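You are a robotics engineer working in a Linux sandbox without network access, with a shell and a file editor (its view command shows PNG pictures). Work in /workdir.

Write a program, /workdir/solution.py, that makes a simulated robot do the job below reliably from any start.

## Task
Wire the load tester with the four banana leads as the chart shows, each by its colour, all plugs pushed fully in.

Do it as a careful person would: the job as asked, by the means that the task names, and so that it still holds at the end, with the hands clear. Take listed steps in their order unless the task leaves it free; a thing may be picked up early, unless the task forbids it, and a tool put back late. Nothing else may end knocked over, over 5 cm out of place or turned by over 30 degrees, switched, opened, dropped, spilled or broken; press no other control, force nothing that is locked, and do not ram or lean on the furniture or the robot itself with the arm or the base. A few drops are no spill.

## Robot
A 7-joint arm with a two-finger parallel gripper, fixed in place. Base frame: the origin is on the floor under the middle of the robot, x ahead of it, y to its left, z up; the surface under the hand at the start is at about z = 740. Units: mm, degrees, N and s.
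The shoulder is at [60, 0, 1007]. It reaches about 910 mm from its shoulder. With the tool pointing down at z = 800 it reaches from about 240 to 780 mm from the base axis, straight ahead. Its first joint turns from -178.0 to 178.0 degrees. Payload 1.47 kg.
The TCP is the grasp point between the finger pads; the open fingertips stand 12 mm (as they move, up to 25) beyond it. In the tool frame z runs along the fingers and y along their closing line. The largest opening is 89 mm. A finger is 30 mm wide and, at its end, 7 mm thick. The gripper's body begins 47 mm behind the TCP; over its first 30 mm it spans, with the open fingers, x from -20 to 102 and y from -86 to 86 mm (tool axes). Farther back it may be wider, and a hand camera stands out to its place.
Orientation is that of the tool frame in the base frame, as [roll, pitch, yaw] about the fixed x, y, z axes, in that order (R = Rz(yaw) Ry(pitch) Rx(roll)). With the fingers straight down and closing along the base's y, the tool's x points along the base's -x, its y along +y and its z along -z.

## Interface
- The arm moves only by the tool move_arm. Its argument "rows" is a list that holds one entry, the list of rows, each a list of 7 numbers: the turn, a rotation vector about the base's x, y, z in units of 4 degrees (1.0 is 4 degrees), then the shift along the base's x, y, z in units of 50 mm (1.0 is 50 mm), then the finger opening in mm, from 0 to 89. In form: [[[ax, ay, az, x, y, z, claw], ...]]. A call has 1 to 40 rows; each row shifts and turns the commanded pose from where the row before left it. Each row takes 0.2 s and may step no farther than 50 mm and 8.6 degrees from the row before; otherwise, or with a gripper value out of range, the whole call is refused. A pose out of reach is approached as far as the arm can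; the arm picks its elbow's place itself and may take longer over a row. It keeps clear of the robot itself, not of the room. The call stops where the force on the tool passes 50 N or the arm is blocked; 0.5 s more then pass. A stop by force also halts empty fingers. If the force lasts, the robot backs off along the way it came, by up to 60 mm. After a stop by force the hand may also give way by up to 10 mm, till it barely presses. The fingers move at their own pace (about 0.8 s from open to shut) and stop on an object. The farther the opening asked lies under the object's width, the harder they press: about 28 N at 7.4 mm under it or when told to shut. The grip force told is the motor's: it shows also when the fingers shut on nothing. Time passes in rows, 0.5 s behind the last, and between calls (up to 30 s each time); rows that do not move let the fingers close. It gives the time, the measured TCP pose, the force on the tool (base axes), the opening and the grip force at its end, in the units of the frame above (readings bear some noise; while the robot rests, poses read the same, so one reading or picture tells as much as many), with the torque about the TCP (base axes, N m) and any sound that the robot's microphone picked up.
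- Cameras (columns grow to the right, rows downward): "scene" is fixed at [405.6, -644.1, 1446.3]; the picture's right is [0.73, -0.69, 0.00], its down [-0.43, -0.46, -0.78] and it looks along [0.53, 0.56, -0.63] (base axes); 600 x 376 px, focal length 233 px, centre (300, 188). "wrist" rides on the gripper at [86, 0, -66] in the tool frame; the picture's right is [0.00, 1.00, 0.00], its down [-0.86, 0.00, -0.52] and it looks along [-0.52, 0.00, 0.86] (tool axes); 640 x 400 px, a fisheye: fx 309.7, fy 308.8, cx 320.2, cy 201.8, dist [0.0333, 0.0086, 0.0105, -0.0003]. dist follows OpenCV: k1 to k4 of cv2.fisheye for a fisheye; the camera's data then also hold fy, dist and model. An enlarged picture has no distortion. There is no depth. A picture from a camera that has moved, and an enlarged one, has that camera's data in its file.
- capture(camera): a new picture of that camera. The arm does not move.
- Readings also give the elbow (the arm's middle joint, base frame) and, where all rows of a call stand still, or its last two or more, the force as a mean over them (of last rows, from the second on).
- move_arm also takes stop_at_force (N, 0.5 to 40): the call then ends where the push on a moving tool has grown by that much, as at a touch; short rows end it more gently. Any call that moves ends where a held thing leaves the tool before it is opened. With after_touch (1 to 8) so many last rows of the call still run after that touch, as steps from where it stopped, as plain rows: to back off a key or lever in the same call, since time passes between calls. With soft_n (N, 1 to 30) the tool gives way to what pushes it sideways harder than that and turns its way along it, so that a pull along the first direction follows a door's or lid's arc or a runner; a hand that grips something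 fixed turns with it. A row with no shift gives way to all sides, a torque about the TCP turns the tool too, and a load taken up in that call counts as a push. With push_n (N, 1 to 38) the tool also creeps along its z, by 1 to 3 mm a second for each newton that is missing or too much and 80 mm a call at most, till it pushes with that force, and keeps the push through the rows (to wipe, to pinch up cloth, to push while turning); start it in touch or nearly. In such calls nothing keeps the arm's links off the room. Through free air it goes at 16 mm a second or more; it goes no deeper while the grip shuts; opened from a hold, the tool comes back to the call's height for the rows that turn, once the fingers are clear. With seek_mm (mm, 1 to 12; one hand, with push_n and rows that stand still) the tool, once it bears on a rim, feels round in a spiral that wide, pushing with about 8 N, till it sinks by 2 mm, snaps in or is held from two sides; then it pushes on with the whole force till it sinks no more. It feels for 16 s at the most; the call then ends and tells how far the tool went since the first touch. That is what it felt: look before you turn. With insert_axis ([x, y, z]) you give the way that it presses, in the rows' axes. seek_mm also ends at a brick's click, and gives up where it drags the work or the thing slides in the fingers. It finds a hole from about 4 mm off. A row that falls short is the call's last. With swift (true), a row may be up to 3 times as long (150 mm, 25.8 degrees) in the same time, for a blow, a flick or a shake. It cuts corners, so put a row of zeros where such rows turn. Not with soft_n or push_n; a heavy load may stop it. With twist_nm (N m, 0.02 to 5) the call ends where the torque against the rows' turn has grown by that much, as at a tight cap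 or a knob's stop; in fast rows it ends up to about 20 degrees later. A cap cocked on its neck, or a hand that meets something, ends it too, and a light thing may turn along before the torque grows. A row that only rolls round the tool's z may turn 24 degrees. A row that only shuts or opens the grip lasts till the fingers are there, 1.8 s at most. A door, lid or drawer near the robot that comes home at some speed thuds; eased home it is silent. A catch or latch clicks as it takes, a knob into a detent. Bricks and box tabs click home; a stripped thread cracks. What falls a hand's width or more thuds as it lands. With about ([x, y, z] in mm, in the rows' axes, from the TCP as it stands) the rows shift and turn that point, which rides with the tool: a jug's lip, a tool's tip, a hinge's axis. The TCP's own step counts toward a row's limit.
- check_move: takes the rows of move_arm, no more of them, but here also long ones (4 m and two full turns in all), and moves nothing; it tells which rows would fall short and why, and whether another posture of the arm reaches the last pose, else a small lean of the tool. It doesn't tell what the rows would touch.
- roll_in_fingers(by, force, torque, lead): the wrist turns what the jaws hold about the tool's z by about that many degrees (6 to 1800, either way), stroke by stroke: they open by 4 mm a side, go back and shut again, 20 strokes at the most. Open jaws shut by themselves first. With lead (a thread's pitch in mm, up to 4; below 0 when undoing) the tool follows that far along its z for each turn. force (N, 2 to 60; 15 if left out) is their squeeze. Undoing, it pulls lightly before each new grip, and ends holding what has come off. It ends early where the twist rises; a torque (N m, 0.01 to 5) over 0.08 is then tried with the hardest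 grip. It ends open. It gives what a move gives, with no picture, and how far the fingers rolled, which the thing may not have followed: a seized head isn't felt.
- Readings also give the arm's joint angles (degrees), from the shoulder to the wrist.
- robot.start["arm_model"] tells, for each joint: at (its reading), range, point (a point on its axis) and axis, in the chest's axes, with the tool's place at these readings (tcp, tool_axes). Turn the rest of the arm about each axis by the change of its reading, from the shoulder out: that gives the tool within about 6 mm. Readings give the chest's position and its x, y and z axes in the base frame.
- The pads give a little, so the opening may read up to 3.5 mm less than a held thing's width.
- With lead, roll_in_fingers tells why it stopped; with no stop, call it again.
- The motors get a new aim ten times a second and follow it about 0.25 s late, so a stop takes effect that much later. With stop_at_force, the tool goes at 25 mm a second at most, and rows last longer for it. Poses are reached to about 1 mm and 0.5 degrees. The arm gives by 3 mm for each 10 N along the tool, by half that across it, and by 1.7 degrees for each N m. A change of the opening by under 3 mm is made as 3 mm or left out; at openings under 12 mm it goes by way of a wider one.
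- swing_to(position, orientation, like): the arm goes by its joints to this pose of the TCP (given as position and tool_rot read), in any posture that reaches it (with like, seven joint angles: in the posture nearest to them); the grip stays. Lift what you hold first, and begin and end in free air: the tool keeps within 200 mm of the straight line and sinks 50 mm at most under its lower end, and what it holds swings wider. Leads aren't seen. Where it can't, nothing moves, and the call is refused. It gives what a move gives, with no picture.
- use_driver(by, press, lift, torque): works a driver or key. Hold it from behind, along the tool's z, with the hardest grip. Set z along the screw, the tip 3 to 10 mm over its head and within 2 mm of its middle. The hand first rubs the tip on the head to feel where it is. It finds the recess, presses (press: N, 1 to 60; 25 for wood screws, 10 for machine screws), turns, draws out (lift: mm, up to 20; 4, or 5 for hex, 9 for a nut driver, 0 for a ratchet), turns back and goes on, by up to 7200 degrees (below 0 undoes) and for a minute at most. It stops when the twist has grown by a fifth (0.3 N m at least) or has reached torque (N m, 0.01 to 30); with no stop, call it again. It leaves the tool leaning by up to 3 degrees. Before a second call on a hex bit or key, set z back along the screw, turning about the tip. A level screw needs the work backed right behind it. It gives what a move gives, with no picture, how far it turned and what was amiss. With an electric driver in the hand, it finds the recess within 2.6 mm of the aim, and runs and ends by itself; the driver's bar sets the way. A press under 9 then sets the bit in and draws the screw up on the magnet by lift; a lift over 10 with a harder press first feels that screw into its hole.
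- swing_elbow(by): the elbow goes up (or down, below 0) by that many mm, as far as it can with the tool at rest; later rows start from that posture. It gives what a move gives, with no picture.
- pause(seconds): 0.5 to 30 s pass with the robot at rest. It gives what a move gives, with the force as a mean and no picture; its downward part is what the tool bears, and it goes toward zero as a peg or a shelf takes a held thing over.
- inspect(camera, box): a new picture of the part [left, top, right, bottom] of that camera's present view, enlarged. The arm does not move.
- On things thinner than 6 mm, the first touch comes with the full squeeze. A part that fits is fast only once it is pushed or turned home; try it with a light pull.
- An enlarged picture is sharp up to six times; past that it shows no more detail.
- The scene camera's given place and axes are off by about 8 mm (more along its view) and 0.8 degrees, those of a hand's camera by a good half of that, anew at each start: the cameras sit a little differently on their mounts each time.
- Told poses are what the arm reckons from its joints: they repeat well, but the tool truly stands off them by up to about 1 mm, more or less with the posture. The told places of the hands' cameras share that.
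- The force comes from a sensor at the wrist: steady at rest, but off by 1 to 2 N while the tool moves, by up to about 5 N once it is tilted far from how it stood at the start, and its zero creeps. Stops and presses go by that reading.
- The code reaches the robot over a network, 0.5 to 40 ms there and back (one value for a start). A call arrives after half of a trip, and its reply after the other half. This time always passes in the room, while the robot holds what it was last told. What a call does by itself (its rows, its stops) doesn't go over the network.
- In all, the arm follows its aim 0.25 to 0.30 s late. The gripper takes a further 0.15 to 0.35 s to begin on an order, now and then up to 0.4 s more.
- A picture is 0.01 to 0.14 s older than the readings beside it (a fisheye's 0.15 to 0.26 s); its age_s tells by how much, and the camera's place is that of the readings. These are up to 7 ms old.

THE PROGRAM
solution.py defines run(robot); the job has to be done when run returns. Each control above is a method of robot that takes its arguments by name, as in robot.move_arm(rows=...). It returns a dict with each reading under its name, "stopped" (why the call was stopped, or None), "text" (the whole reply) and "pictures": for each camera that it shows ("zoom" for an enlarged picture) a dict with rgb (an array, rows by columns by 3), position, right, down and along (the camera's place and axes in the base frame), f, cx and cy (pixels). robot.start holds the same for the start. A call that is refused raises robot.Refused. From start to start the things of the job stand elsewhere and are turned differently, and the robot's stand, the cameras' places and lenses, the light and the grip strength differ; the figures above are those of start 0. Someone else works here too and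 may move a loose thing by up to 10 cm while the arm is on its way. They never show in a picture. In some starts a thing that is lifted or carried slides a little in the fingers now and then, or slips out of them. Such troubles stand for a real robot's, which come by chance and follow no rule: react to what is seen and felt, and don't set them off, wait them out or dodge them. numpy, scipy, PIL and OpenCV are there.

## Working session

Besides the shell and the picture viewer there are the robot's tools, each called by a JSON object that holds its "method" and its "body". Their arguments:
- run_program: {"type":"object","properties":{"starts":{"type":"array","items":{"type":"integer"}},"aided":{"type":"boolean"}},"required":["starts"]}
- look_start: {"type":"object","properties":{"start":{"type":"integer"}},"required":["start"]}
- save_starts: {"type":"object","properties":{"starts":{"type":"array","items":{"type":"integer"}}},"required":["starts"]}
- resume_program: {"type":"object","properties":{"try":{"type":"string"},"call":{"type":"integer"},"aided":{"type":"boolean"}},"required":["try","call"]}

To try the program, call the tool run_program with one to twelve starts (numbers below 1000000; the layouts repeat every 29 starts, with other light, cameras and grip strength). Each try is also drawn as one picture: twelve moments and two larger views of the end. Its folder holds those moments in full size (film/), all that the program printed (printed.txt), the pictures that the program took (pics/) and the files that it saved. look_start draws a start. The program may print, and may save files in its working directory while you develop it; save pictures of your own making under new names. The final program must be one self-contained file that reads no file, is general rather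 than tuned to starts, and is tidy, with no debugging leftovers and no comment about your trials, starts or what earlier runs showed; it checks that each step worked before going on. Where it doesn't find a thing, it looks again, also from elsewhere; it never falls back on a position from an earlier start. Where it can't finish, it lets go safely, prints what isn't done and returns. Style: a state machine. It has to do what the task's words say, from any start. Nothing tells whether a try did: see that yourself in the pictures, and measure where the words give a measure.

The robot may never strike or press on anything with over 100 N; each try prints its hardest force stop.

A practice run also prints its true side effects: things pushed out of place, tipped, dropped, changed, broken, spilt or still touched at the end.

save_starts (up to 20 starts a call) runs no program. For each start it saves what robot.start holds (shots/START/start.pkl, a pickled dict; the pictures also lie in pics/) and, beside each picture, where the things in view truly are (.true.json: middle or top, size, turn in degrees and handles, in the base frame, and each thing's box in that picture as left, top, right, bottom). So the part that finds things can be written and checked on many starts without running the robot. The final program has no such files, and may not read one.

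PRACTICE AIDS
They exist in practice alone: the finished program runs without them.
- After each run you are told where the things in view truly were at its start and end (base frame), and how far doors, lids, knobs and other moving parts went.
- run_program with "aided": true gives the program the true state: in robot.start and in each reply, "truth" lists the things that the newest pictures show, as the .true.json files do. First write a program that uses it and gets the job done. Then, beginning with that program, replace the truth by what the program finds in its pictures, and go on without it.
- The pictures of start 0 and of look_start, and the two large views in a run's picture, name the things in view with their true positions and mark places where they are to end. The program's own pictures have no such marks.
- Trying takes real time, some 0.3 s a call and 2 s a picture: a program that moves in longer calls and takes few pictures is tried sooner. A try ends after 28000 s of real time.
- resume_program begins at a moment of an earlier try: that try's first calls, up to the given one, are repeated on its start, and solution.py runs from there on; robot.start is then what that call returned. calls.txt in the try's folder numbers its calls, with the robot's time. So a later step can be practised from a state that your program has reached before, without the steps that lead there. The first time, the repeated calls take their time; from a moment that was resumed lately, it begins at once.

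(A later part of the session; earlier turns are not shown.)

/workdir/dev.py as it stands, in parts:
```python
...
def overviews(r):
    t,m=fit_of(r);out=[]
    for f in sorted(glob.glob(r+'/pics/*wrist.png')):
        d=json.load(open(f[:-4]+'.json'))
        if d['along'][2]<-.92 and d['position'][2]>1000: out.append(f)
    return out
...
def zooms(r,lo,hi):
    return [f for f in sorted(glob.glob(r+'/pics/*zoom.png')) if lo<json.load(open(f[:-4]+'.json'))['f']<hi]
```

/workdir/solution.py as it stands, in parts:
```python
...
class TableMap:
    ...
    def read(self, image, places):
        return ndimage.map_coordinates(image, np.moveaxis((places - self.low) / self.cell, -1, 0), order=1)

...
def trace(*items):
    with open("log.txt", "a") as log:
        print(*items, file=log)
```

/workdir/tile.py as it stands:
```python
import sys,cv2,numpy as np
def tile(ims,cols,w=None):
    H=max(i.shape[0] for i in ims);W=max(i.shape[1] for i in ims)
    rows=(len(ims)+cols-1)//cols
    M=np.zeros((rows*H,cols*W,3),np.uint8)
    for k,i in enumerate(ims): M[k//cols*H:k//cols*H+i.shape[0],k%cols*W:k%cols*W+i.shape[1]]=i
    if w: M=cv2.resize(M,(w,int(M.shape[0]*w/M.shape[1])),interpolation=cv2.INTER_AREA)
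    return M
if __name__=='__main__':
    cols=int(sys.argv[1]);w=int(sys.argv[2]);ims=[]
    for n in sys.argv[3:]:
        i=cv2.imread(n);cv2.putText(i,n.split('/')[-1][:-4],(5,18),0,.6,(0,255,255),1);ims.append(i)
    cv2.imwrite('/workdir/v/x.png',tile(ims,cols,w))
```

```bash
cd /workdir && cat > lint.py <<'E'
import ast,builtins,dis,types,re,solution
src=open('solution.py').read();tree=ast.parse(src)
def walk(c):
    for i in dis.get_instructions(c):
        if i.opname=='LOAD_GLOBAL' and not hasattr(solution,i.argval) and not hasattr(builtins,i.argval): print('undefined',i.argval,c.co_name)
    for k in c.co_consts:
        if isinstance(k,types.CodeType): walk(k)
walk(compile(src,'s','exec'))
known={}
for c in [n for n in tree.body if isinstance(n,ast.ClassDef)]:
    have=set(dir(getattr(solution,c.name)))|set(getattr(getattr(solution,c.name),'__annotations__',{}))
    A=[n for n in ast.walk(c) if isinstance(n,ast.Attribute) and isinstance(n.value,ast.Name) and n.value.id=='self']
    have|={n.attr for n in A if isinstance(n.ctx,ast.Store)};known[c.name]=have
    for n in A:
        if n.attr not in have: print('no attr',c.name,n.attr,n.lineno)
for a in set(re.findall(r'\barm\.(\w+)',src))-known['Arm']: print('no arm attr',a)
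for w in set(re.findall(r'def (\w+)',src))|set(re.findall(r'^(?:    )?([A-Z_]{3,})\b',src,re.M))|set(re.findall(r'self\.(\w+) =',src)):
    if len(re.findall(r'\b'+w+r'\b',src))<2: print('unused',w)
print('long lines:',[i+1 for i,l in enumerate(src.splitlines()) if len(l)>120 and 'trace(' not in l])
E
python3 lint.py
```

```text
long lines: [1189]
```

{"method": "run_program", "body": {"starts": [2,5,8]}}

```text
start 2: the program ran to its end; ended at 494 s after 389 calls; force stops 0; side effects: none; picture: runs/016_start2/film.png
truly, at the start (base frame, mm): blue banana lead middle [51.0, 319.0, 743.0]; blue banana plug middle [84.0, 440.0, 746.0], turned 153.0 degrees; blue banana plug middle [130.0, 416.0, 746.0], turned 153.0 degrees; red banana lead middle [170.0, 394.0, 743.0]; red banana plug middle [152.0, 518.0, 746.0], turned 176.0 degrees; red banana plug middle [204.0, 514.0, 746.0], turned 176.0 degrees; black banana lead middle [308.0, 373.0, 743.0]; black banana plug middle [280.0, 495.0, 746.0], turned -179.0 degrees; black banana plug middle [332.0, 496.0, 746.0], turned -179.0 degrees; yellow banana lead middle [510.0, 397.0, 743.0]; yellow banana plug middle [475.0, 517.0, 746.0], turned -176.0 degrees; yellow banana plug middle [526.0, 521.0, 746.0], turned -176.0 degrees
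truly, at the end (base frame, mm): blue banana lead middle [359.0, 438.0, 769.0]; blue banana plug middle [405.0, 554.0, 780.0], turned 180.0 degrees; blue banana plug middle [350.0, 554.0, 780.0], turned 1.0 degrees; red banana lead middle [158.0, 440.0, 759.0]; red banana plug middle [175.0, 554.0, 780.0], turned 180.0 degrees; red banana plug middle [120.0, 554.0, 780.0], turned -180.0 degrees; black banana lead middle [177.0, 468.0, 768.0]; black banana plug middle [290.0, 554.0, 780.0], turned 180.0 degrees; black banana plug middle [60.0, 554.0, 780.0], turned -180.0 degrees; yellow banana lead middle [351.0, 471.0, 767.0]; yellow banana plug middle [465.0, 554.0, 780.0], turned 180.0 degrees; yellow banana plug middle [235.0, 554.0, 780.0], turned -180.0 degrees; wiring chart middle [269.0, 750.0, 873.0], turned 0.0 degrees
All eight plugs are fully in.

start 5: the program ran to its end; ended at 1010 s after 771 calls; force stops 4, the hardest at 70 N; side effects: none; picture: runs/016_start5/film.png
truly, at the start (base frame, mm): blue banana lead middle [346.0, -23.0, 744.0]; blue banana plug middle [465.0, 37.0, 746.0], turned 111.0 degrees; blue banana plug middle [462.0, -18.0, 746.0], turned 103.0 degrees; red banana lead middle [377.0, -67.0, 743.0]; red banana plug middle [503.0, -76.0, 746.0], turned 73.0 degrees; red banana plug middle [485.0, -124.0, 746.0], turned 83.0 degrees; black banana lead middle [357.0, -241.0, 743.0]; black banana plug middle [480.0, -220.0, 746.0], turned 88.0 degrees; black banana plug middle [478.0, -272.0, 746.0], turned 88.0 degrees; yellow banana lead middle [343.0, -363.0, 743.0]; yellow banana plug middle [457.0, -312.0, 746.0], turned 102.0 degrees; yellow banana plug middle [468.0, -363.0, 746.0], turned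 102.0 degrees; red scrap tray middle [383.0, -550.0, 755.0], turned -90.0 degrees; orange relay middle [398.0, -685.0, 831.0], turned 90.0 degrees
truly, at the end (base frame, mm): blue banana lead middle [446.0, -261.0, 756.0]; blue banana plug middle [554.0, -305.0, 780.0], turned 90.0 degrees; blue banana plug middle [554.0, -250.0, 780.0], turned 90.0 degrees; red banana lead middle [434.0, -42.0, 759.0]; red banana plug middle [554.0, -19.0, 780.0], turned 90.0 degrees; red banana plug middle [554.0, -74.0, 780.0], turned 90.0 degrees; black banana lead middle [473.0, -85.0, 764.0]; black banana plug middle [554.0, 40.0, 780.0], turned 91.0 degrees; black banana plug middle [554.0, -189.0, 780.0], turned 90.0 degrees; yellow banana lead middle [477.0, -203.0, 770.0]; yellow banana plug middle [553.0, -134.0, 780.0], turned 90.0 degrees; yellow banana plug middle [554.0, -364.0, 780.0], turned 89.0 degrees; wiring chart middle [744.0, -181.0, 873.0], turned -90.0 degrees
All eight plugs are fully in.

start 8: the program ran to its end; ended at 531 s after 411 calls; force stops 0; side effects: none; picture: runs/016_start8/film.png
truly, at the start (base frame, mm): blue banana lead middle [365.0, 198.0, 742.0]; blue banana plug middle [378.0, 322.0, 746.0], turned 162.0 degrees; blue banana plug middle [427.0, 306.0, 746.0], turned 162.0 degrees; red banana lead middle [420.0, 274.0, 746.0]; red banana plug middle [502.0, 365.0, 746.0], turned 128.0 degrees; red banana plug middle [534.0, 324.0, 746.0], turned 128.0 degrees; black banana lead middle [550.0, 131.0, 743.0]; black banana plug middle [617.0, 236.0, 746.0], turned 135.0 degrees; black banana plug middle [654.0, 199.0, 746.0], turned 135.0 degrees; yellow banana lead middle [594.0, 64.0, 743.0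]; yellow banana plug middle [670.0, 163.0, 746.0], turned 130.0 degrees; blue capacitor middle [281.0, 557.0, 772.0], turned 135.0 degrees; orange terminal plug middle [240.0, 516.0, 759.0], turned 135.0 degrees; brass thumb nut middle [186.0, 433.0, 752.0], turned 135.0 degrees; blue capacitor middle [324.0, 600.0, 772.0], turned 135.0 degrees; capacitor block middle [281.0, 557.0, 747.0], turned -45.0 degrees
truly, at the end (base frame, mm): blue banana lead middle [592.0, 242.0, 777.0]; blue banana plug middle [674.0, 251.0, 780.0], turned 134.0 degrees; blue banana plug middle [713.0, 212.0, 780.0], turned -47.0 degrees; red banana lead middle [438.0, 334.0, 761.0]; red banana plug middle [550.0, 374.0, 780.0], turned 135.0 degrees; red banana plug middle [512.0, 413.0, 780.0], turned 135.0 degrees; black banana lead middle [513.0, 307.0, 771.0]; black banana plug middle [632.0, 293.0, 780.0], turned 135.0 degrees; black banana plug middle [469.0, 456.0, 780.0], turned 135.0 degrees; yellow banana lead middle [592.0, 185.0, 761.0]; yellow banana plug middle [593.0, 332.0, 780.0], turned 135.0 degrees; yellow banana plug middle [755.0, 169.0, 780.0], turned 135.0 degrees; wiring chart middle [751.0, 451.0, 873.0], turned -45.0 degrees
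All eight plugs are fully in.
```

```bash
cd /workdir && python3 sm.py runs/016_*
```

```text
--- 016_start2
bla(-69,-18)1° s0.0 h[-0.3 0.2 -0]0.88 f1.8 snap >4 home 16.8 24 
blu(-123,178)-27° o27 s0.3 h[-0.4 0.1 1]0.91 f1.8 snap >6 home 17.2 21 
bla(-54,-75)5° s0.6 h[-0.7 0.1 1]0.91 f1.6 snap >0 home 17.0 20 
red(-45,111)-3° s0.6 h[-1.0 0.3 0]0.76 f1.2 snap >2 home 17.2 22 
yel(-44,-212)4° s0.6 h[-2.3 0.1 0]0.93 f1.7 snap >7 home 17.2 22 
red(-37,60)18° o22 s0.2 h[-1.4 0.3 0]0.95 f1.2 snap >1 home 17.1 22 
yel(-38,-265)6° s0.5 h[-3.0 0.3 0]0.77 f1.5 snap >3 home 17.1 21 
blu(-119,148)68° s0.3 h[-0.4 0.3 -2]0.9 f3.1 h[0.6 -0.1 -0]0.9 f0.6 snap >5 home 16.8 20 
seats 0:0.25/-0.25 1:-0.75/0.75 2:0.75/0.25 3:0.0/0.75 4:0.75/-0.25 5:-0.5/1.0 6:-1.0/-1.0 7:-1.75/-0.75
--- 016_start5
bla(-85,-110)-2° s0.5 h[-3.3 0.2 -0]0.85 f-0.4 snap >4 home 17.4 20 
blu(-101,146)12° s0.6 h[-1.2 0.3 -2]0.84 f0.6 snap >5 home 16.9 22 
yel(-98,-201)12° s0.4 h[0.2 0.4 1]0.93 f-0.3 snap >7 home 17.2 21 
blu(-151,164)58° s0.5 h[-1.9 0.5 0]0.88 f-0.3 snap >6 home 16.9 20 
TOW Grip(along= (-65.0), place= ([-74.20709958, -40.67366902]), angle= (-25.013737189613522), opening= (20.0), s4.8 TOW width 0.0 [-150. -23.] FAILED black 0.0 
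red(-34,94)23° o22 s0.6 h[-3.1 0.6 0]0.91 f1.1 snap >1 home 17.3 23 
red(-24,45)2° s0.5 h[-3.0 0.6 -0]0.72 f0.6 snap >2 home 17.3 22 
yel(-90,-128)23° sw(33,14) s0.2 h[-0.2 0.4 0]0.81 f0.4 snap >3 home 16.8 20 
bla(-323,-204)40° sw(21,12) s-1.9 FAILED black 0.0 FAILED black 20.1 
TOW Grip(along= (-35.0), place= ([-316.20634366, -215.65451862]), angle= (98.43963108660546), opening= (20.0), s0.5 TOW width 0.0 [-316. -251.] FAILED black 0.0 FAILED black 20.1 FAILED black 20.1 FAILED black 20.1 
TOW Grip(along= (-35.0), place= ([-320.61216321, 72.35012583]), angle= (-36.19707795674471), opening= (38.0172 s105.9 FAILED black 38.1 FAILED black 20.1 FAILED black 20.1 
bla(-399,259)-91° REV L13.0 s92.6 FAILED black 20.1 
TOW Grip(along= (-35.0), place= ([-376.15892519, 212.52309626]), angle= (80.8681068700538), opening= (20.0), r s76.0 FAILED black 20.1 FAILED black 20.1 FAILED black 20.1 FAILED black 20.1 
TOW Grip(along= (-35.0), place= ([-382.83824495, 253.11101013]), angle= (95.87753461298587), opening= (20.0),  s76.7 FAILED black 20.1 
TOW Grip(along= (-55.0), place= ([-72.27941148, -46.28226859]), angle= (-25.60780497915664), opening= (20.0),  s3.7 TOW width 0.0 [-149. -31.] FAILED black 0.0 STOP{in row 6: the force on the tool passed its limit a} STOP{in row 3: the force on the tool passed its limit a} STOP{in row 3: the force on the tool passed its limit a} 
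bla(-22,-72)-26° 
TOW Grip(along= (-35.0), place= ([-56.23265088, -59.65625721]), angle= (-28.082082070436144), opening= (20.0), STOP{in row 2: the force on the tool passed its limit a} STOP{in row 2: the held thing left the tool; the comman} s85.4 FAILED black 16.8 
bla(-25,-76)-26° @-28.0 s9.5 FAILED black 20.4 
TOW Grip(along= (-35.0), place= ([ -57.57629416, -298.50598616]), angle= (-7.622187751034517), opening= (20.0) s0.3 TOW width 0.0 [-138. -280.] FAILED black 0.0 
bla(-24,-75)-26° @-28.0 s9.4 FAILED black 20.1 
bla(-24,-72)-26° @-28.0 s7.8 FAILED black 20.1 FAILED black 20.1 
TOW Grip(along= (-35.0), place= ([-54.33257275, -59.74356343]), angle= (-24.126845960366325), opening= (20.0), s0.8 TOW width 7.7 [-130. -43.] FAILED black 7.7 
bla(-79,-74)-69° o36 sw(-23,10) s0.6 h[4.9 0.6 -0]0.86 f0.9 snap >0 home 17.2 20 PRESS width 7.7 >6 short 17.2 34 
seats 0:0.25/-0.5 1:-0.75/0.75 2:0.75/0.0 3:0.75/2.0 4:1.25/-0.25 5:0.5/1.25 6:3.0/2.0 7:2.5/3.5 6:0.0/0.25 0:0.25/-1.0 1:-0.75/0.25 2:1.0/0.0 3:0.75/2.0 4:1.0/0.25 5:0.25/1.25 6:1.0/0.25 7:0.75/17.75
--- 016_start8
red(-48,116)-7° s-0.6 h[-0.8 -0.1 1]0.81 f2.6 >2 rim 0.5 9 h[0.4 -0.2 -1]0.82 f0.7 snap >2 home 17.0 23 
red(-53,62)3° s-0.3 h[-0.5 -0.3 1]0.93 f2.4 snap >1 home 17.1 21 
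yel(-78,-198)-5° s-0.4 h[-2.2 0.1 0]0.93 f0.4 snap >7 home 17.3 22 
bla(-61,-58)1° s-0.4 h[0.8 -0.2 1]0.87 f2.4 snap >4 home 17.0 20 
yel(-60,-138)4° sw(0,0) s0.7 h[-2.0 -0.3 0]0.84 f1.3 snap >3 home 17.1 20 
blu(-168,174)27° sw(-2,4) s1.8 h[-2.3 -0.3 -0]0.91 f-0.8 snap >5 home 17.0 22 
blu(-142,119)69° sw(18,-20) s-0.3 h[-0.3 -0.4 1]0.91 f1.6 snap >6 home 17.0 21 
bla(-55,-114)-9° sw(12,-2) s-0.3 h[-1.5 -0.3 1]0.89 f2.8 snap >0 home 16.8 26 
seats 0:-0.5/-1.0 1:-1.0/0.0 2:0.5/-0.25 3:-0.5/1.0 4:0.5/0.0 5:-0.25/1.0 6:1.0/0.25 7:0.25/1.0
```

```bash
cd /workdir && f=runs/016_start5/log.txt; grep "^loose" $f | sed -n '5,30p' | sed "s/\.0,/,/g; s/\.0\]/]/g; s/'//g" | cut -c1-170 | awk 'NR<6||NR%3==0'; grep -B3 -A1 "passed its limit" $f | cut -c1-210 | head -30; cat ov.py; python3 -c "
from dev import *
print([f[-13:-10] for f in overviews('runs/016_start5')])"
```

```text
loose [(black, [-18, -73], -34, 0.64), (red, [-37, 94], 22, 0.97), (red, [-24, 53], 28, 0.94), (yellow, [-91, -126], 23, 0.67)]
loose [(black, [-315, -265], -88, 0.72), (red, [-36, 93], 23, 0.98), (red, [-29, 48], 23, 0.83), (yellow, [-90, -127], 23, 0.68)]
loose [(red, [-29, 45], 2, 0.95), (yellow, [-90, -127], 22, 0.55)]
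loose [(black, [-316, -265], -94, 0.7), (yellow, [-90, -127], 22, 0.68)]
loose []
loose [(black, [-326, -221], 120, 0.7)]
loose [(black, [-317, -181], 89, 0.72)]
loose []
loose [(black, [-359, 57], -57, 0.63)]
loose [(black, [-381, 325], 91, 0.81)]
loose [(black, [-378, 247], 99, 0.68)]
loose [(black, [-379, 247], 88, 0.64)]
   move [ 412.9 -192.5  773.1] err [-2.  -0.2  0.1] [ 0.3 -0.5  0.6] F [-0.14 -0.59 -0.37] w 19.6 J [-172.8   19.4  175.4]  
== survey
   move [ 410.9 -192.7  859.5] err [ -0.8   0.4 -50.2] [-0.  -0.1  0.1] F [ 0.  -0.5 -0.5] w 20.1 J [-170.9   26.7  175.8]  
   move [ 445.1 -162.   999.5] err [   7.6   -7.2 -101.2] [-1.4 -6.4 -5.6] F [  9.   -1.9 -11.2] w 19.2 J [-150.3   54.6  164. ] stopped in row 6: the force on the tool passed its limit at 60 N (the  
ELBOW [ 127.8    0.5 -150.1  128.9   -2.5   54.9  164.5] [ 453.9 -169.2  897.4]
loose []
   move [ 365.1 -162.4 1019.5] err [  89.1   -6.6 -119. ] [-2.  -7.3 -4.4] F [  7.9  -1.6 -10.5] w 19.2 J [-148.7   53.6  163.1] stopped in row 3: the force on the tool passed its limit at 60 N (the  
ELBOW [ 126.4    1.4 -148.5  129.5   -2.2   53.9  163.3] [ 455.4 -169.4  900.5]
loose []
   move [444.1   8.  939.5] err [  15.6 -156.4  -39.9] [-3.3 -7.4 -2.9] F [  6.9 -13.7  -9.3] w 20.7 J [-144.1   52.9  165.3] stopped in row 3: the force on the tool passed its limit at 70 N (the  
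ELBOW [ 124.9    2.4 -144.1  130.6   -2.3   53.2  165.2] [ 460.  -148.9  899.1]
--
== tow
TOW Grip(along=np.float64(-35.0), place=array([-56.23265088, -59.65625721]), angle=np.float64(-28.082082070436144), opening=np.float64(20.0), reverse=False)
   move [ 509.2 -221.3  864.5] err [ 39.4 -15.    1.2] [3.8 4.3 6.4] F [-0.5 -0.5 -0.4] w 20.1 J [-175.    52.6  175.3]  
   move [ 507.6 -220.5  818.1] err [45.6 -7.6 32.5] [3.9 3.  7.4] F [-1.9 -0.3  1.3] w 21.2 J [-172.3   48.8  175.4] stopped in row 2: the force on the tool passed its limit at 64 N (the  
   move [ 507.6 -220.5  781.1] err [45.7 -7.3 69.8] [3.4 2.4 6.7] F [-5.3  1.2  3.5] w 21.6 J [-172.1   47.7  176.3] stopped in row 3: the force on the tool changed by as much as was aske 
from dev import *
import sys
r=sys.argv[1];t,mount=fit_of(r);F=overviews(r);print(len(F),[f[-14:-10] for f in F])
ims=[]
for k in map(int,sys.argv[2:]):
    m=TableMap(View(pic(F[k]),mount),t,(-400,-400),(30,400),1.0)
    P=[m.refine(p) for c in COLOURS for p in m.plugs(c)]
    print(k,[(p.colour,p.place.round().tolist(),round(p.angle),round(float(p.score),2)) for p in P]);ims+=draw(m,P)
cv2.imwrite('v/x.png',tile(ims,2,1400))
['018', '071', '121', '174', '219', '238', '288', '337', '390', '393', '413', '419', '423', '440', '443', '449', '452', '458', '462', '468', '471', '486', '491', '496', '512', '527', '532', '537', '543', '584', '597', '600', '603', '606', '622', '625', '628', '632', '648', '651', '654', '657', '674', '677', '680', '683', '699', '702', '705', '712', '715', '718', '721', '737']
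```

```bash
cd /workdir && python3 ov.py runs/016_start5 4 8 | tail -2 | cut -c1-400; python3 - <<'E'
import cv2,numpy as np
a=cv2.imread('/workdir/v/x.png');w=cv2.imread('/workdir/runs/016_start5/pics/390_wrist.png');f=cv2.imread('/workdir/runs/016_start5/film.png')[200:600]
f=cv2.resize(f,(a.shape[1],int(400*a.shape[1]/1280)))
cv2.imwrite('/workdir/v/x.png',np.vstack([a,f]))
E
awk '/^TOW/{n++} n==1' runs/016_start5/log.txt | sed -n 1,14p | cut -c1-170
```

```text
4 [('red', [-37.0, 94.0], 22, 0.97), ('red', [-24.0, 53.0], 28, 0.94), ('yellow', [-91.0, -126.0], 23, 0.67), ('black', [-18.0, -73.0], -34, 0.64), ('black', [-316.0, -265.0], -91, 0.63)]
8 [('black', [-19.0, -75.0], -28, 0.7)]
TOW Grip(along=np.float64(-65.0), place=array([-74.20709958, -40.67366902]), angle=np.float64(-25.013737189613522), opening=np.float64(20.0), reverse=False)
   move [ 491.1 -202.4  864.5] err [ 0.1 -0.5  0.3] [ 0.1 -0.  -0.2] F [-0.1  0.  -0.1] w 19.6 J [-31.1  39.9 175.2]  
   move [ 489.5 -201.7  818.1] err [-0.  -0.6  0.5] [ 0.  -0.1 -0.1] F [ 0.2  0.2 -0.1] w 19.6 J [-29.2  32.7 171. ]  
   move [ 489.5 -201.7  781.1] err [-0.2 -0.6  1. ] [ 0.1 -0.2 -0.1] F [-0.2 -0.2  0.9] w 19.6 J [-26.3  27.5 166.8]  
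   move [ 489.5 -201.7  781.1] err [-0.2 -0.6  1.1] [ 0.  -0.1 -0.1] F [-0.24 -0.08  0.8 ] w 19.6 J [-26.3  27.5 166.8]  
   move [ 489.7 -201.2  780.3] err [ 0.7 -0.6  1.1] [ 0.1 -0.2 -0.2] F [-0.4  0.1  0.5] w 19.6 J [-26.2  27.4 166.8]  
   move [ 489.  -201.1  780.1] err [ 0.  -0.6  1.6] [ 0.1 -0.3 -0.2] F [ 0.  -0.1  0.7] w 19.6 J [-26.3  27.3 166.8]  
   move [ 489.4 -201.1  779.7] err [-0.1 -0.6  1.3] [-0.1 -0.1  0.2] F [ 0.  -0.1  1.1] w 19.6 J [-26.5  27.5 167. ]  
   move [ 489.4 -201.1  759.7] err [ 0.7 -0.4 13.1] [-0.  -0.1  0.2] F [0.3 0.  1.7] w 19.6 J [-25.6  26.5 165.9] stopped in row 7: the force on the tool changed by as mu
   move [ 490.1 -201.5  752.8] err [ 0.2 -0.5 18.1] [ 0.1 -0.5 -0.1] F [ 0.9 -0.1  2.6] w 20.1 J [-25.2  25.8 165.1] stopped in row 4: the force on the tool changed by as
stand 4.8
   move [ 490.3 -202.   771.2] err [0.  0.5 0.1] [ 0.2  0.6 -0. ] F [ 0.9 -0.3  2.4] w 19.6 J [-25.4  26.6 165.6]  
   move [ 490.3 -202.   771.2] err [0.3 1.2 0.2] [ 0.2  0.4 -0. ] F [1.08 0.45 2.62] w 0.0 J [-25.3  26.5 165.5]  
```

View /workdir/v/x.png

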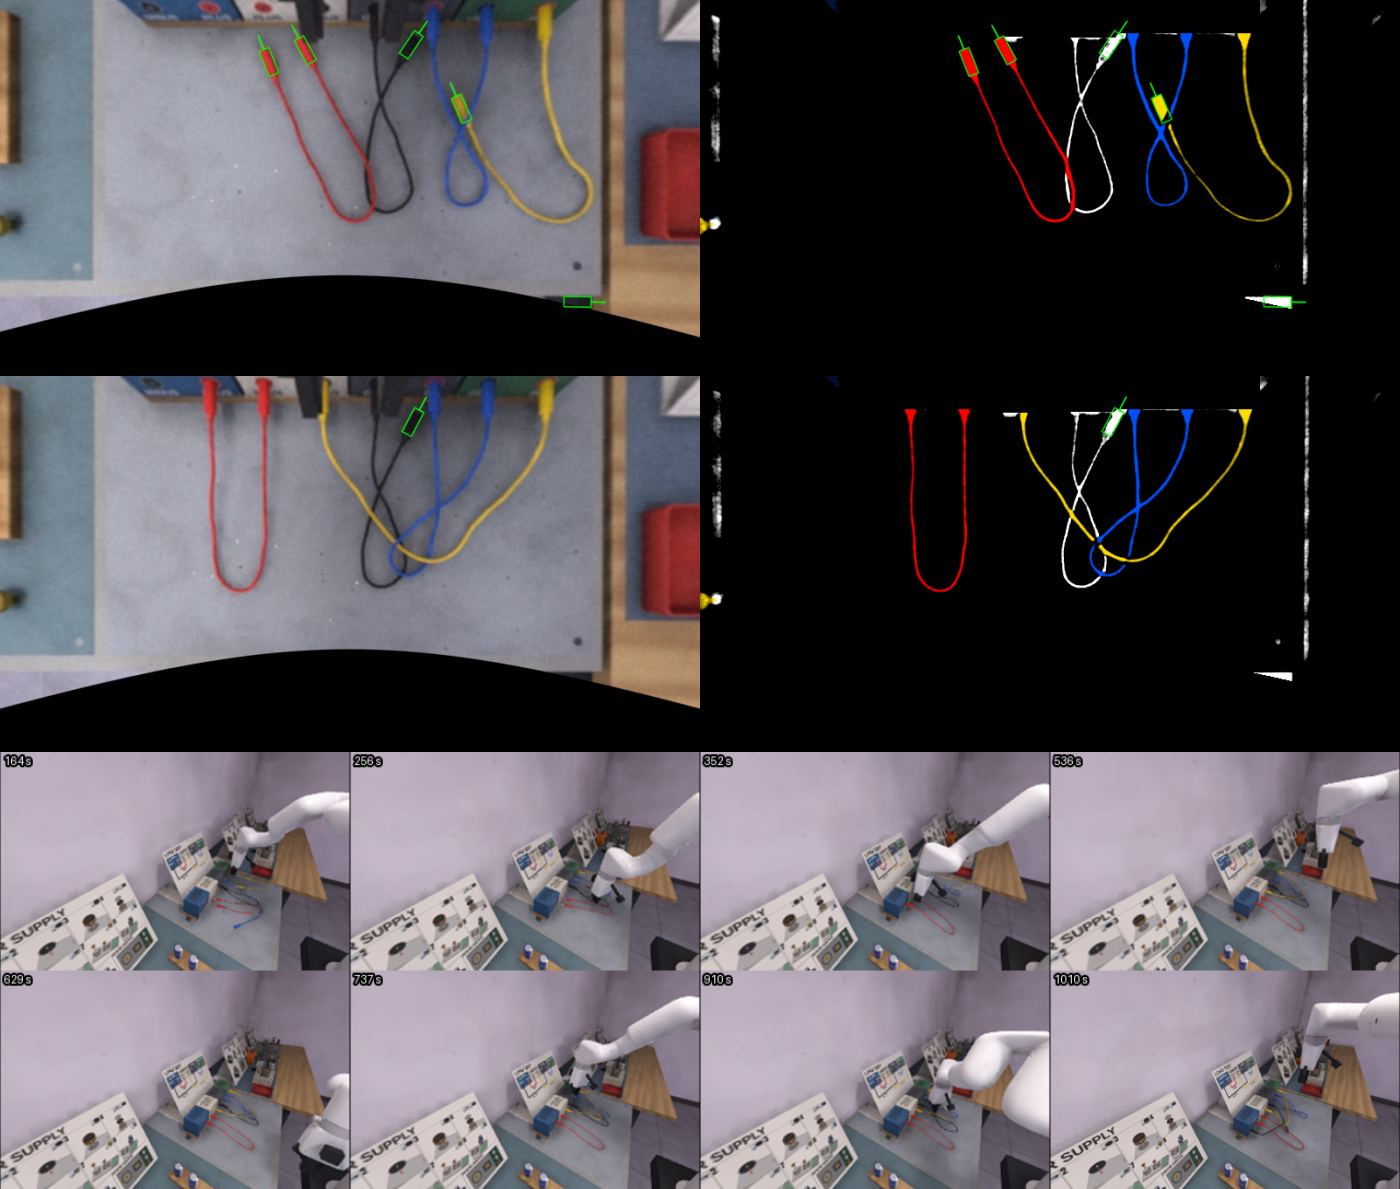

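```bash
cd /workdir && python3 - <<'E'
from dev import *
r='runs/016_start5';Z=zooms(r,600,900);print([f[-12:-9] for f in Z][-8:])
ims=[(255*(cv2.imread(f)/255.)**.75).astype(np.uint8) for f in Z[-6:]]
ims=[cv2.resize(i,(420,420),interpolation=cv2.INTER_AREA)[::-1,::-1] for i in ims]
cv2.imwrite('v/x.png',np.vstack([np.hstack(ims[:3]),np.hstack(ims[3:])]))
E
f=runs/016_start5/log.txt; awk '/^grasp at -28/{n++} n==2' $f | sed -n 1,10p | cut -c1-150; grep -n "60 N\|64 N" runs/016_start5/calls.txt | head -3 | cut -c1-400; ls runs/016_start5/film
```

```text
['534', '540', '586', '608', '659', '685', '708', '739']
grasp at -28.0 angle -26  lean 5.0 opening 20 hits 3
   move [ 514.3 -223.5  818.1] err [-15.6 -12.8   9.7] [0.8 1.4 4.4] F [-0.3 -0.2 -0.4] w 20.1 J [-173.7   37.6  174.4]  
   move [ 514.3 -223.5  781.1] err [-15.4 -13.9   9.3] [0.8 1.4 4.4] F [-0.3 -0.2  0. ] w 20.1 J [-173.    32.3  175.3]  
   move [ 514.3 -223.5  781.1] err [-15.4 -13.8   9.5] [0.8 1.4 4.4] F [-0.3  -0.32 -0.06] w 20.1 J [-173.    32.3  175.3]  
   move [ 526.7 -212.4  773.6] err [-22.4 -20.6  13.5] [1.7 1.4 6.9] F [-0.4  0.  -0.2] w 20.1 J [-175.4   30.5  175.1]  
   move [ 534.7 -204.8  768.8] err [-29.4 -26.7  17.6] [2.6 1.2 9.1] F [-0.8 -1.3  0.9] w 20.1 J [-175.1   30.   175.4]  
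   move [ 542.  -198.3  764.6] err [-35.4 -32.5  20.7] [ 3.6  1.2 11.2] F [-1.3 -1.8  1.6] w 20.4 J [-175.1   29.9  175.6]  
   move [ 542.  -198.3  744.6] err [-35.  -33.1  31.1] [ 3.5  1.1 11.3] F [-0.9 -1.3  1.5] w 20.1 J [-174.8   28.5  175.8] stopped in row 7: the force
   move [ 507.  -231.4  755.7] err [-0.1  0.1 19.8] [-0.1 -0.2  0. ] F [-0.9 -1.6  1.6] w 20.1 J [-174.6   28.1  175.9] stopped in row 4: the force on
stand 9.4
00_0s.png
01_35s.png
02_82s.png
03_118s.png
04_164s.png
05_256s.png
06_352s.png
07_536s.png
08_629s.png
09_737s.png
10_910s.png
11_1010s.png
```

View /workdir/v/x.png

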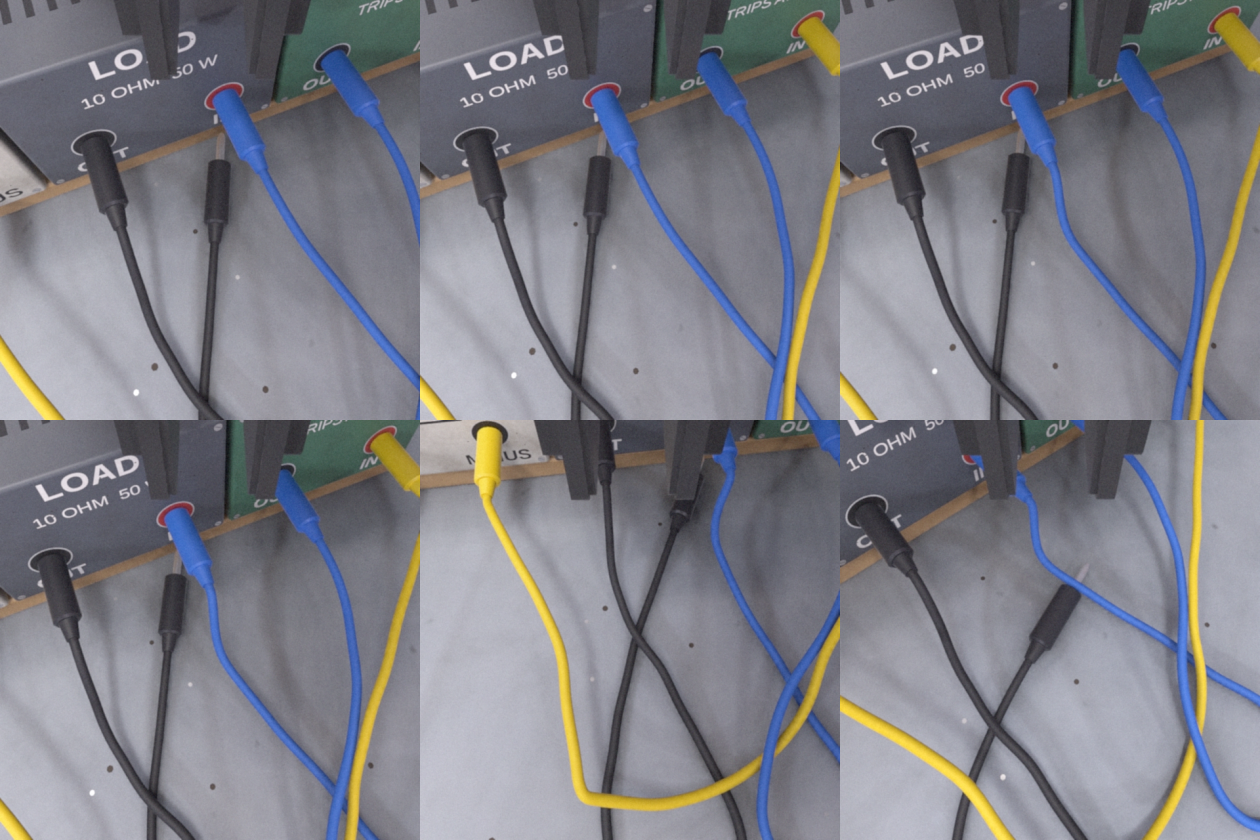

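```bash
cd /workdir && python3 - <<'E'
import re,glob
for r in ['runs/016_start5','runs/016_start8']:
    L=[]
    for l in open(r+'/log.txt'):
        if l.startswith('  push'):
            a=list(map(float,re.findall(r'-?\d+\.?\d*',l)));L.append('%s%.1f:%.0f'%('*'*('SNAP' in l),a[0],-a[3]))
        if l.startswith('OUTCOME'): print(l.split()[1],' '.join(L[-9:]));L=[]
E
grep -A12 "^FEEL 2.6" runs/016_start8/log.txt | cut -c1-140 | head -14;  grep -B7 "^FEEL 2.6" runs/016_start8/log.txt | cut -c1-140 | head -8; grep "^ALIGN" runs/016_start8/log.txt | cut -c1-120
```

```text
4 11.6:5 12.4:6 13.4:8 15.4:8 *17.3:8 17.3:12 17.3:15 17.3:18 17.4:20
5 11.4:6 12.2:7 13.8:8 *15.3:8 16.8:8 16.9:12 16.9:15 16.9:18 16.9:22
7 10.8:10 11.4:12 11.7:14 12.3:17 12.7:19 12.7:21 12.8:22 *17.1:18 17.2:21
6 10.8:8 11.3:10 11.7:11 12.1:14 12.7:16 12.9:19 *16.1:15 16.9:16 16.9:20
1 10.7:6 11.5:10 12.4:12 13.0:14 13.3:15 14.7:14 *17.0:15 17.3:18 17.3:23
2 11.9:6 12.5:7 14.2:8 *15.7:8 17.1:9 17.1:12 17.1:17 17.3:19 17.3:22
3 10.5:6 11.2:8 11.8:11 12.1:14 12.5:16 *16.0:14 16.8:13 16.8:17 16.8:20
0 9.2:6 10.8:7 11.2:9 11.7:12 12.1:14 12.6:18 13.1:20 *16.9:16 17.2:20
6 17.0:12 17.0:15 17.0:17 17.1:20 17.1:23 17.1:26 17.2:29 17.2:30 17.2:34
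2 1.0:-1 4.0:-1 5.0:-1
2 10.7:4 11.2:5 12.7:9 14.8:8 *16.5:8 17.0:10 17.1:13 17.0:17 17.0:23
1 10.4:6 10.7:8 11.2:12 11.8:14 12.3:16 12.8:19 14.6:17 *17.0:17 17.1:21
7 11.5:9 11.8:11 12.2:14 12.6:16 13.2:18 *16.4:13 17.2:15 17.3:18 17.3:22
4 10.6:7 11.1:10 11.7:11 12.2:15 12.2:17 15.0:16 *16.9:14 17.0:18 17.0:20
3 10.2:4 11.0:7 11.6:9 12.2:11 13.0:14 *16.3:11 17.0:12 17.0:15 17.1:20
5 10.5:5 11.1:8 11.7:11 12.5:13 13.0:16 15.2:14 *16.7:13 16.9:18 17.0:22
6 10.6:7 11.0:9 11.6:12 12.2:14 12.2:17 12.8:19 *16.1:16 17.0:16 17.0:21
0 11.1:8 11.7:11 12.8:12 14.7:12 *16.0:12 16.8:16 16.7:19 16.8:21 16.8:26
FEEL 2.6 2.4
   move [528.8 352.4 810.8] err [0.8 0.7 0.6] [0. 0. 0.] F [-0.8  0.   0.3] w 12.1 J [-19.4  42.9 161.1]  
== insert
   move [528.8 352.4 800.5] err [ 0.6  0.1 -0.4] [-0.4  0.1 -0.2] F [ 0.  -0.2  0.4] w 12.1 J [-19.2  42.4 161.4]  
   move [528.3 352.3 800.8] err [ 0.3 -0.   0.1] [ 0.1  0.2 -0.5] F [-0.6  0.1  0.1] w 12.1 J [-18.9  41.9 160.8]  
   move [528.4 352.4 800.5] err [ 0.2 -0.1  0.5] [ 0.1 -0.  -0.1] F [-0.5  0.   0.1] w 12.1 J [-19.1  41.6 160.8]  
   move [528.6 352.5 800.1] err [ 0.2  0.2 -0.3] [-0.3  0.1 -0.4] F [-0.2  0.   0.2] w 12.1 J [-19.2  42.3 161.4]  
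   move [528.6 352.5 800.1] err [ 0.1 -0.  -0.5] [-0.3  0.1 -0.4] F [-0.31 -0.03  0.29] w 12.1 J [-19.2  42.3 161.5]  
   move [534.9 358.9 800.1] err [-2.4 -4.  -0.8] [-0.3  0.1 -0.4] F [-0.6 -0.6  0. ] w 12.1 J [-19.1  42.7 161.4] stopped in row 7: the forc
   move [532.5 354.9 799.3] err [-0.8  0.5  0.9] [0. 0. 0.] F [-0.54 -0.17  0.02] w 12.1 J [-19.1  42.8 161.5]  
  push [1.000e-01 8.730e+01 7.797e+02] [-0.3  0.1 -0.3] 
   move [534.  356.5 799.7] err [-1.9 -1.2  0.4] [ 0.  -0.1  0.2] F [-3.72 -3.14  1.92] w 12.1 J [-18.9  42.5 160.9]  
  push [4.000e-01 8.730e+01 7.798e+02] [-4.6  0.2  1.6] 
hold slide/side/pitch [-0.84 -0.13  0.88] 0.81
ALIGN 2 tip [-18.1  87.  780.4] hole [  0.   87.5 780.9] 0.9 felt z 779.6 hold [-10.3  -0.1  22.6]
lean 4.1 front 10.5
== feel
   move [524.1 347.7 811.1] err [-0.1 -0.3  0.3] [ 0.1 -0.4  0.3] F [-0.47  0.11 -0.05] w 12.1 J [-19.6  41.8 161. ]  
   move [538.2 361.9 811.1] err [-6.8 -6.6  0. ] [ 0.1 -0.2  0.3] F [-0.8  0.   0.5] w 12.1 J [-19.3  43.3 161.2] stopped in row 11: the for
   move [532.  355.9 811.1] err [-0.4 -0.7 -0.3] [-0.1  0.1 -0. ] F [-2.14 -1.56  1.04] w 12.1 J [-19.3  43.5 161.2]  
FEEL 2.6 2.4
ALIGN 2 tip [-18.1  87.  780.4] hole [  0.   87.5 780.9] 0.9 felt z 779.6 hold [-10.3  -0.1  22.6]
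ALIGN 2 tip [-15.7  88.5 779.6] hole [  0.   87.5 780.8] 0.89 felt z 779.6 hold [-8.3 -0.3 21. ]
ALIGN 1 tip [-17.4 142.1 779.8] hole [ -0.  142.4 781. ] 0.9 felt z 779.9 hold [-10.7  -0.3  22.6]
ALIGN 7 tip [ -19.  -202.8  780.2] hole [  -0.  -202.4  780. ] 0.89 felt z 779.8 hold [-9.   0.1 22.3]
ALIGN 4 tip [-15.9 -27.1 780.4] hole [  0.  -27.5 780.8] 0.84 felt z 779.8 hold [-12.3  -0.2  22.5]
ALIGN 3 tip [-18.7  28.2 780.3] hole [ -0.   27.4 780.1] 0.84 felt z 780.9 hold [-9.4 -0.3 22.7]
ALIGN 5 tip [-19.1 -88.  780.8] hole [ -0.  -87.4 780.5] 0.88 felt z 782.0 hold [-9.  -0.3 22. ]
ALIGN 6 tip [ -17.2 -141.8  779.9] hole [   0.  -142.5  780.4] 0.86 felt z 779.9 hold [-11.1  -0.4  22.6]
ALIGN 0 tip [-17.7 201.7 779.8] hole [  0.  202.4 781.2] 0.84 felt z 779.9 hold [-9.5 -0.3 22.4]
```

```bash
cd /workdir && cat > t11.py <<'E'
import re,sys,numpy as np
N=lambda l:list(map(float,re.findall(r'-?\d+\.?\d*(?:e[-+]\d+)?',l)))
for r in sys.argv[1:]:
    P=[];print(r);hole=None
    for l in open(r+'/log.txt'):
        if l.startswith('ALIGN'): a=N(l);hole=a[5:7];fz=a[8]
        if l.startswith('FEEL'): fe=N(l)[0]
        if l.startswith('  push'): P.append(N(l))
        if l.startswith('OUTCOME'):
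            P=np.array(P);q=P[(P[:,0]>6.5)&(P[:,0]<11.5)]
            if len(q) and hole: print(' ',l.split()[1],'feel',fe,'felt-hole %.1f'%(fz-hole[1]),'first',(P[0,1:3]-hole).round(1),'in',(q[:,1:3].mean(0)-hole).round(1),'F',q[:,3:6].mean(0).round(1),'end',(P[-2:,1:3].mean(0)-hole).round(1),P[-2:,4:6].mean(0).round(1))
            P=[];hole=None
E
python3 t11.py runs/016_*
```

```text
runs/016_start2
  4 feel 1.8 felt-hole -0.6 first [-0.1 -0.2] in [-0.5  0.3] F [-8.   0.3  0. ] end [-0.4  0.2] [1.2 0.7]
  6 feel 1.8 felt-hole -1.0 first [0. 0.] in [0.1 0.2] F [-7.6  0.8 -0.7] end [0.2 0.2] [1.2 0.1]
  0 feel 1.6 felt-hole -0.2 first [-0.3 -0.3] in [-0.3  1.3] F [-4.  -0.1 -0.4] end [-0.1  1.2] [-0.1  1.6]
  2 feel 1.2 felt-hole -0.2 first [0.  0.9] in [0.1 0.7] F [-6.1 -0.2 -0.6] end [0.1 0.7] [0.8 1. ]
  7 feel 1.7 felt-hole -0.4 first [-0.1  0.1] in [-0.2  0.3] F [-8.2  0.8  0.2] end [-0.2  0.4] [ 0.6 -1. ]
  1 feel 1.2 felt-hole -0.2 first [-0.3 -0.1] in [-0.1  0.8] F [-6.6 -0.2  0.3] end [-0.2  0.6] [0.4 0.6]
  3 feel 1.5 felt-hole -0.3 first [-0.2 -0.3] in [-0.1  0.8] F [-4.8  0.2 -0.6] end [0.  0.7] [1.1 1.7]
  5 feel 0.6 felt-hole -0.4 first [-0.2  0.4] in [0.3 1.3] F [-4.5  0.4 -0.7] end [0.2 1.2] [1.6 0.8]
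runs/016_start5
  4 feel -0.4 felt-hole 0.7 first [-0.5  0.2] in [-0.3  0.1] F [-2.6 -0.5 -0.5] end [-0.1  0.3] [0.4 1.4]
  5 feel 0.6 felt-hole 0.7 first [-0.5  0.6] in [-0.3  0.7] F [-4.1  0.2 -0.6] end [-0.2  0.6] [2.  2.2]
  7 feel -0.3 felt-hole 0.7 first [0.2 1. ] in [0.1 0.9] F [-8.4  0.5 -0.1] end [0.1 0.8] [-0.2 -2. ]
  6 feel -0.3 felt-hole 0.9 first [-0.1  0.5] in [0.2 0.7] F [-7.8  0.4 -0.4] end [0.2 0.6] [0.5 0.2]
  1 feel 1.1 felt-hole -0.1 first [0.  0.2] in [-0.3  0.3] F [-4.8 -0.6 -0.9] end [-0.2  0.4] [0.2 1.2]
  2 feel 0.6 felt-hole 0.3 first [-0.1  0.4] in [-0.2  0.6] F [-3.1 -0.2 -1.4] end [-0.3  0.5] [0.2 1.8]
  3 feel 0.4 felt-hole 0.2 first [-0.4  0.5] in [-0.5  0.5] F [-6.1  0.2 -0.6] end [-0.6  0.6] [0.6 1.1]
  0 feel 0.9 felt-hole 0.1 first [-0.4  0.3] in [-0.4  0.3] F [-7.2  0.2  0. ] end [-0.4  0.2] [ 0.6 -0.8]
runs/016_start8
  2 feel 0.7 felt-hole -1.2 first [-0.3  0.5] in [-0.3  0.4] F [-4.  -0.1 -0.9] end [-0.3  0.3] [0.9 2.3]
  1 feel 2.4 felt-hole -1.1 first [-0.3  0.1] in [-0.4  0.5] F [-7.7  0.2  0.5] end [-0.4  0.5] [ 0.2 -0.1]
  7 feel 0.4 felt-hole -0.2 first [0.  0.4] in [0.  0.3] F [-5.   0.4 -0.8] end [0.  0.2] [1.7 0.1]
  4 feel 2.4 felt-hole -1.0 first [-0.3  0. ] in [-0.4  1.4] F [-6.2  0.4  0.3] end [-0.4  1. ] [0.4 0.5]
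  3 feel 1.3 felt-hole 0.8 first [-0.5  0.4] in [-0.3  1.2] F [-4.6  0.  -0.4] end [-0.5  1.2] [1.2 0.8]
  5 feel -0.8 felt-hole 1.5 first [-0.3  0.3] in [-0.5  0.3] F [-5.3  0.4 -0.4] end [-0.4  0.3] [1.3 1. ]
  6 feel 1.6 felt-hole -0.5 first [-0.3  1. ] in [-0.4  0.8] F [-6.6  0.2  0.2] end [-0.4  0.7] [ 0.8 -0. ]
  0 feel 2.8 felt-hole -1.3 first [-0.3  0.3] in [-0.2  0.5] F [-5.6  0.   0.6] end [-0.2  0.3] [0.5 1.8]
```

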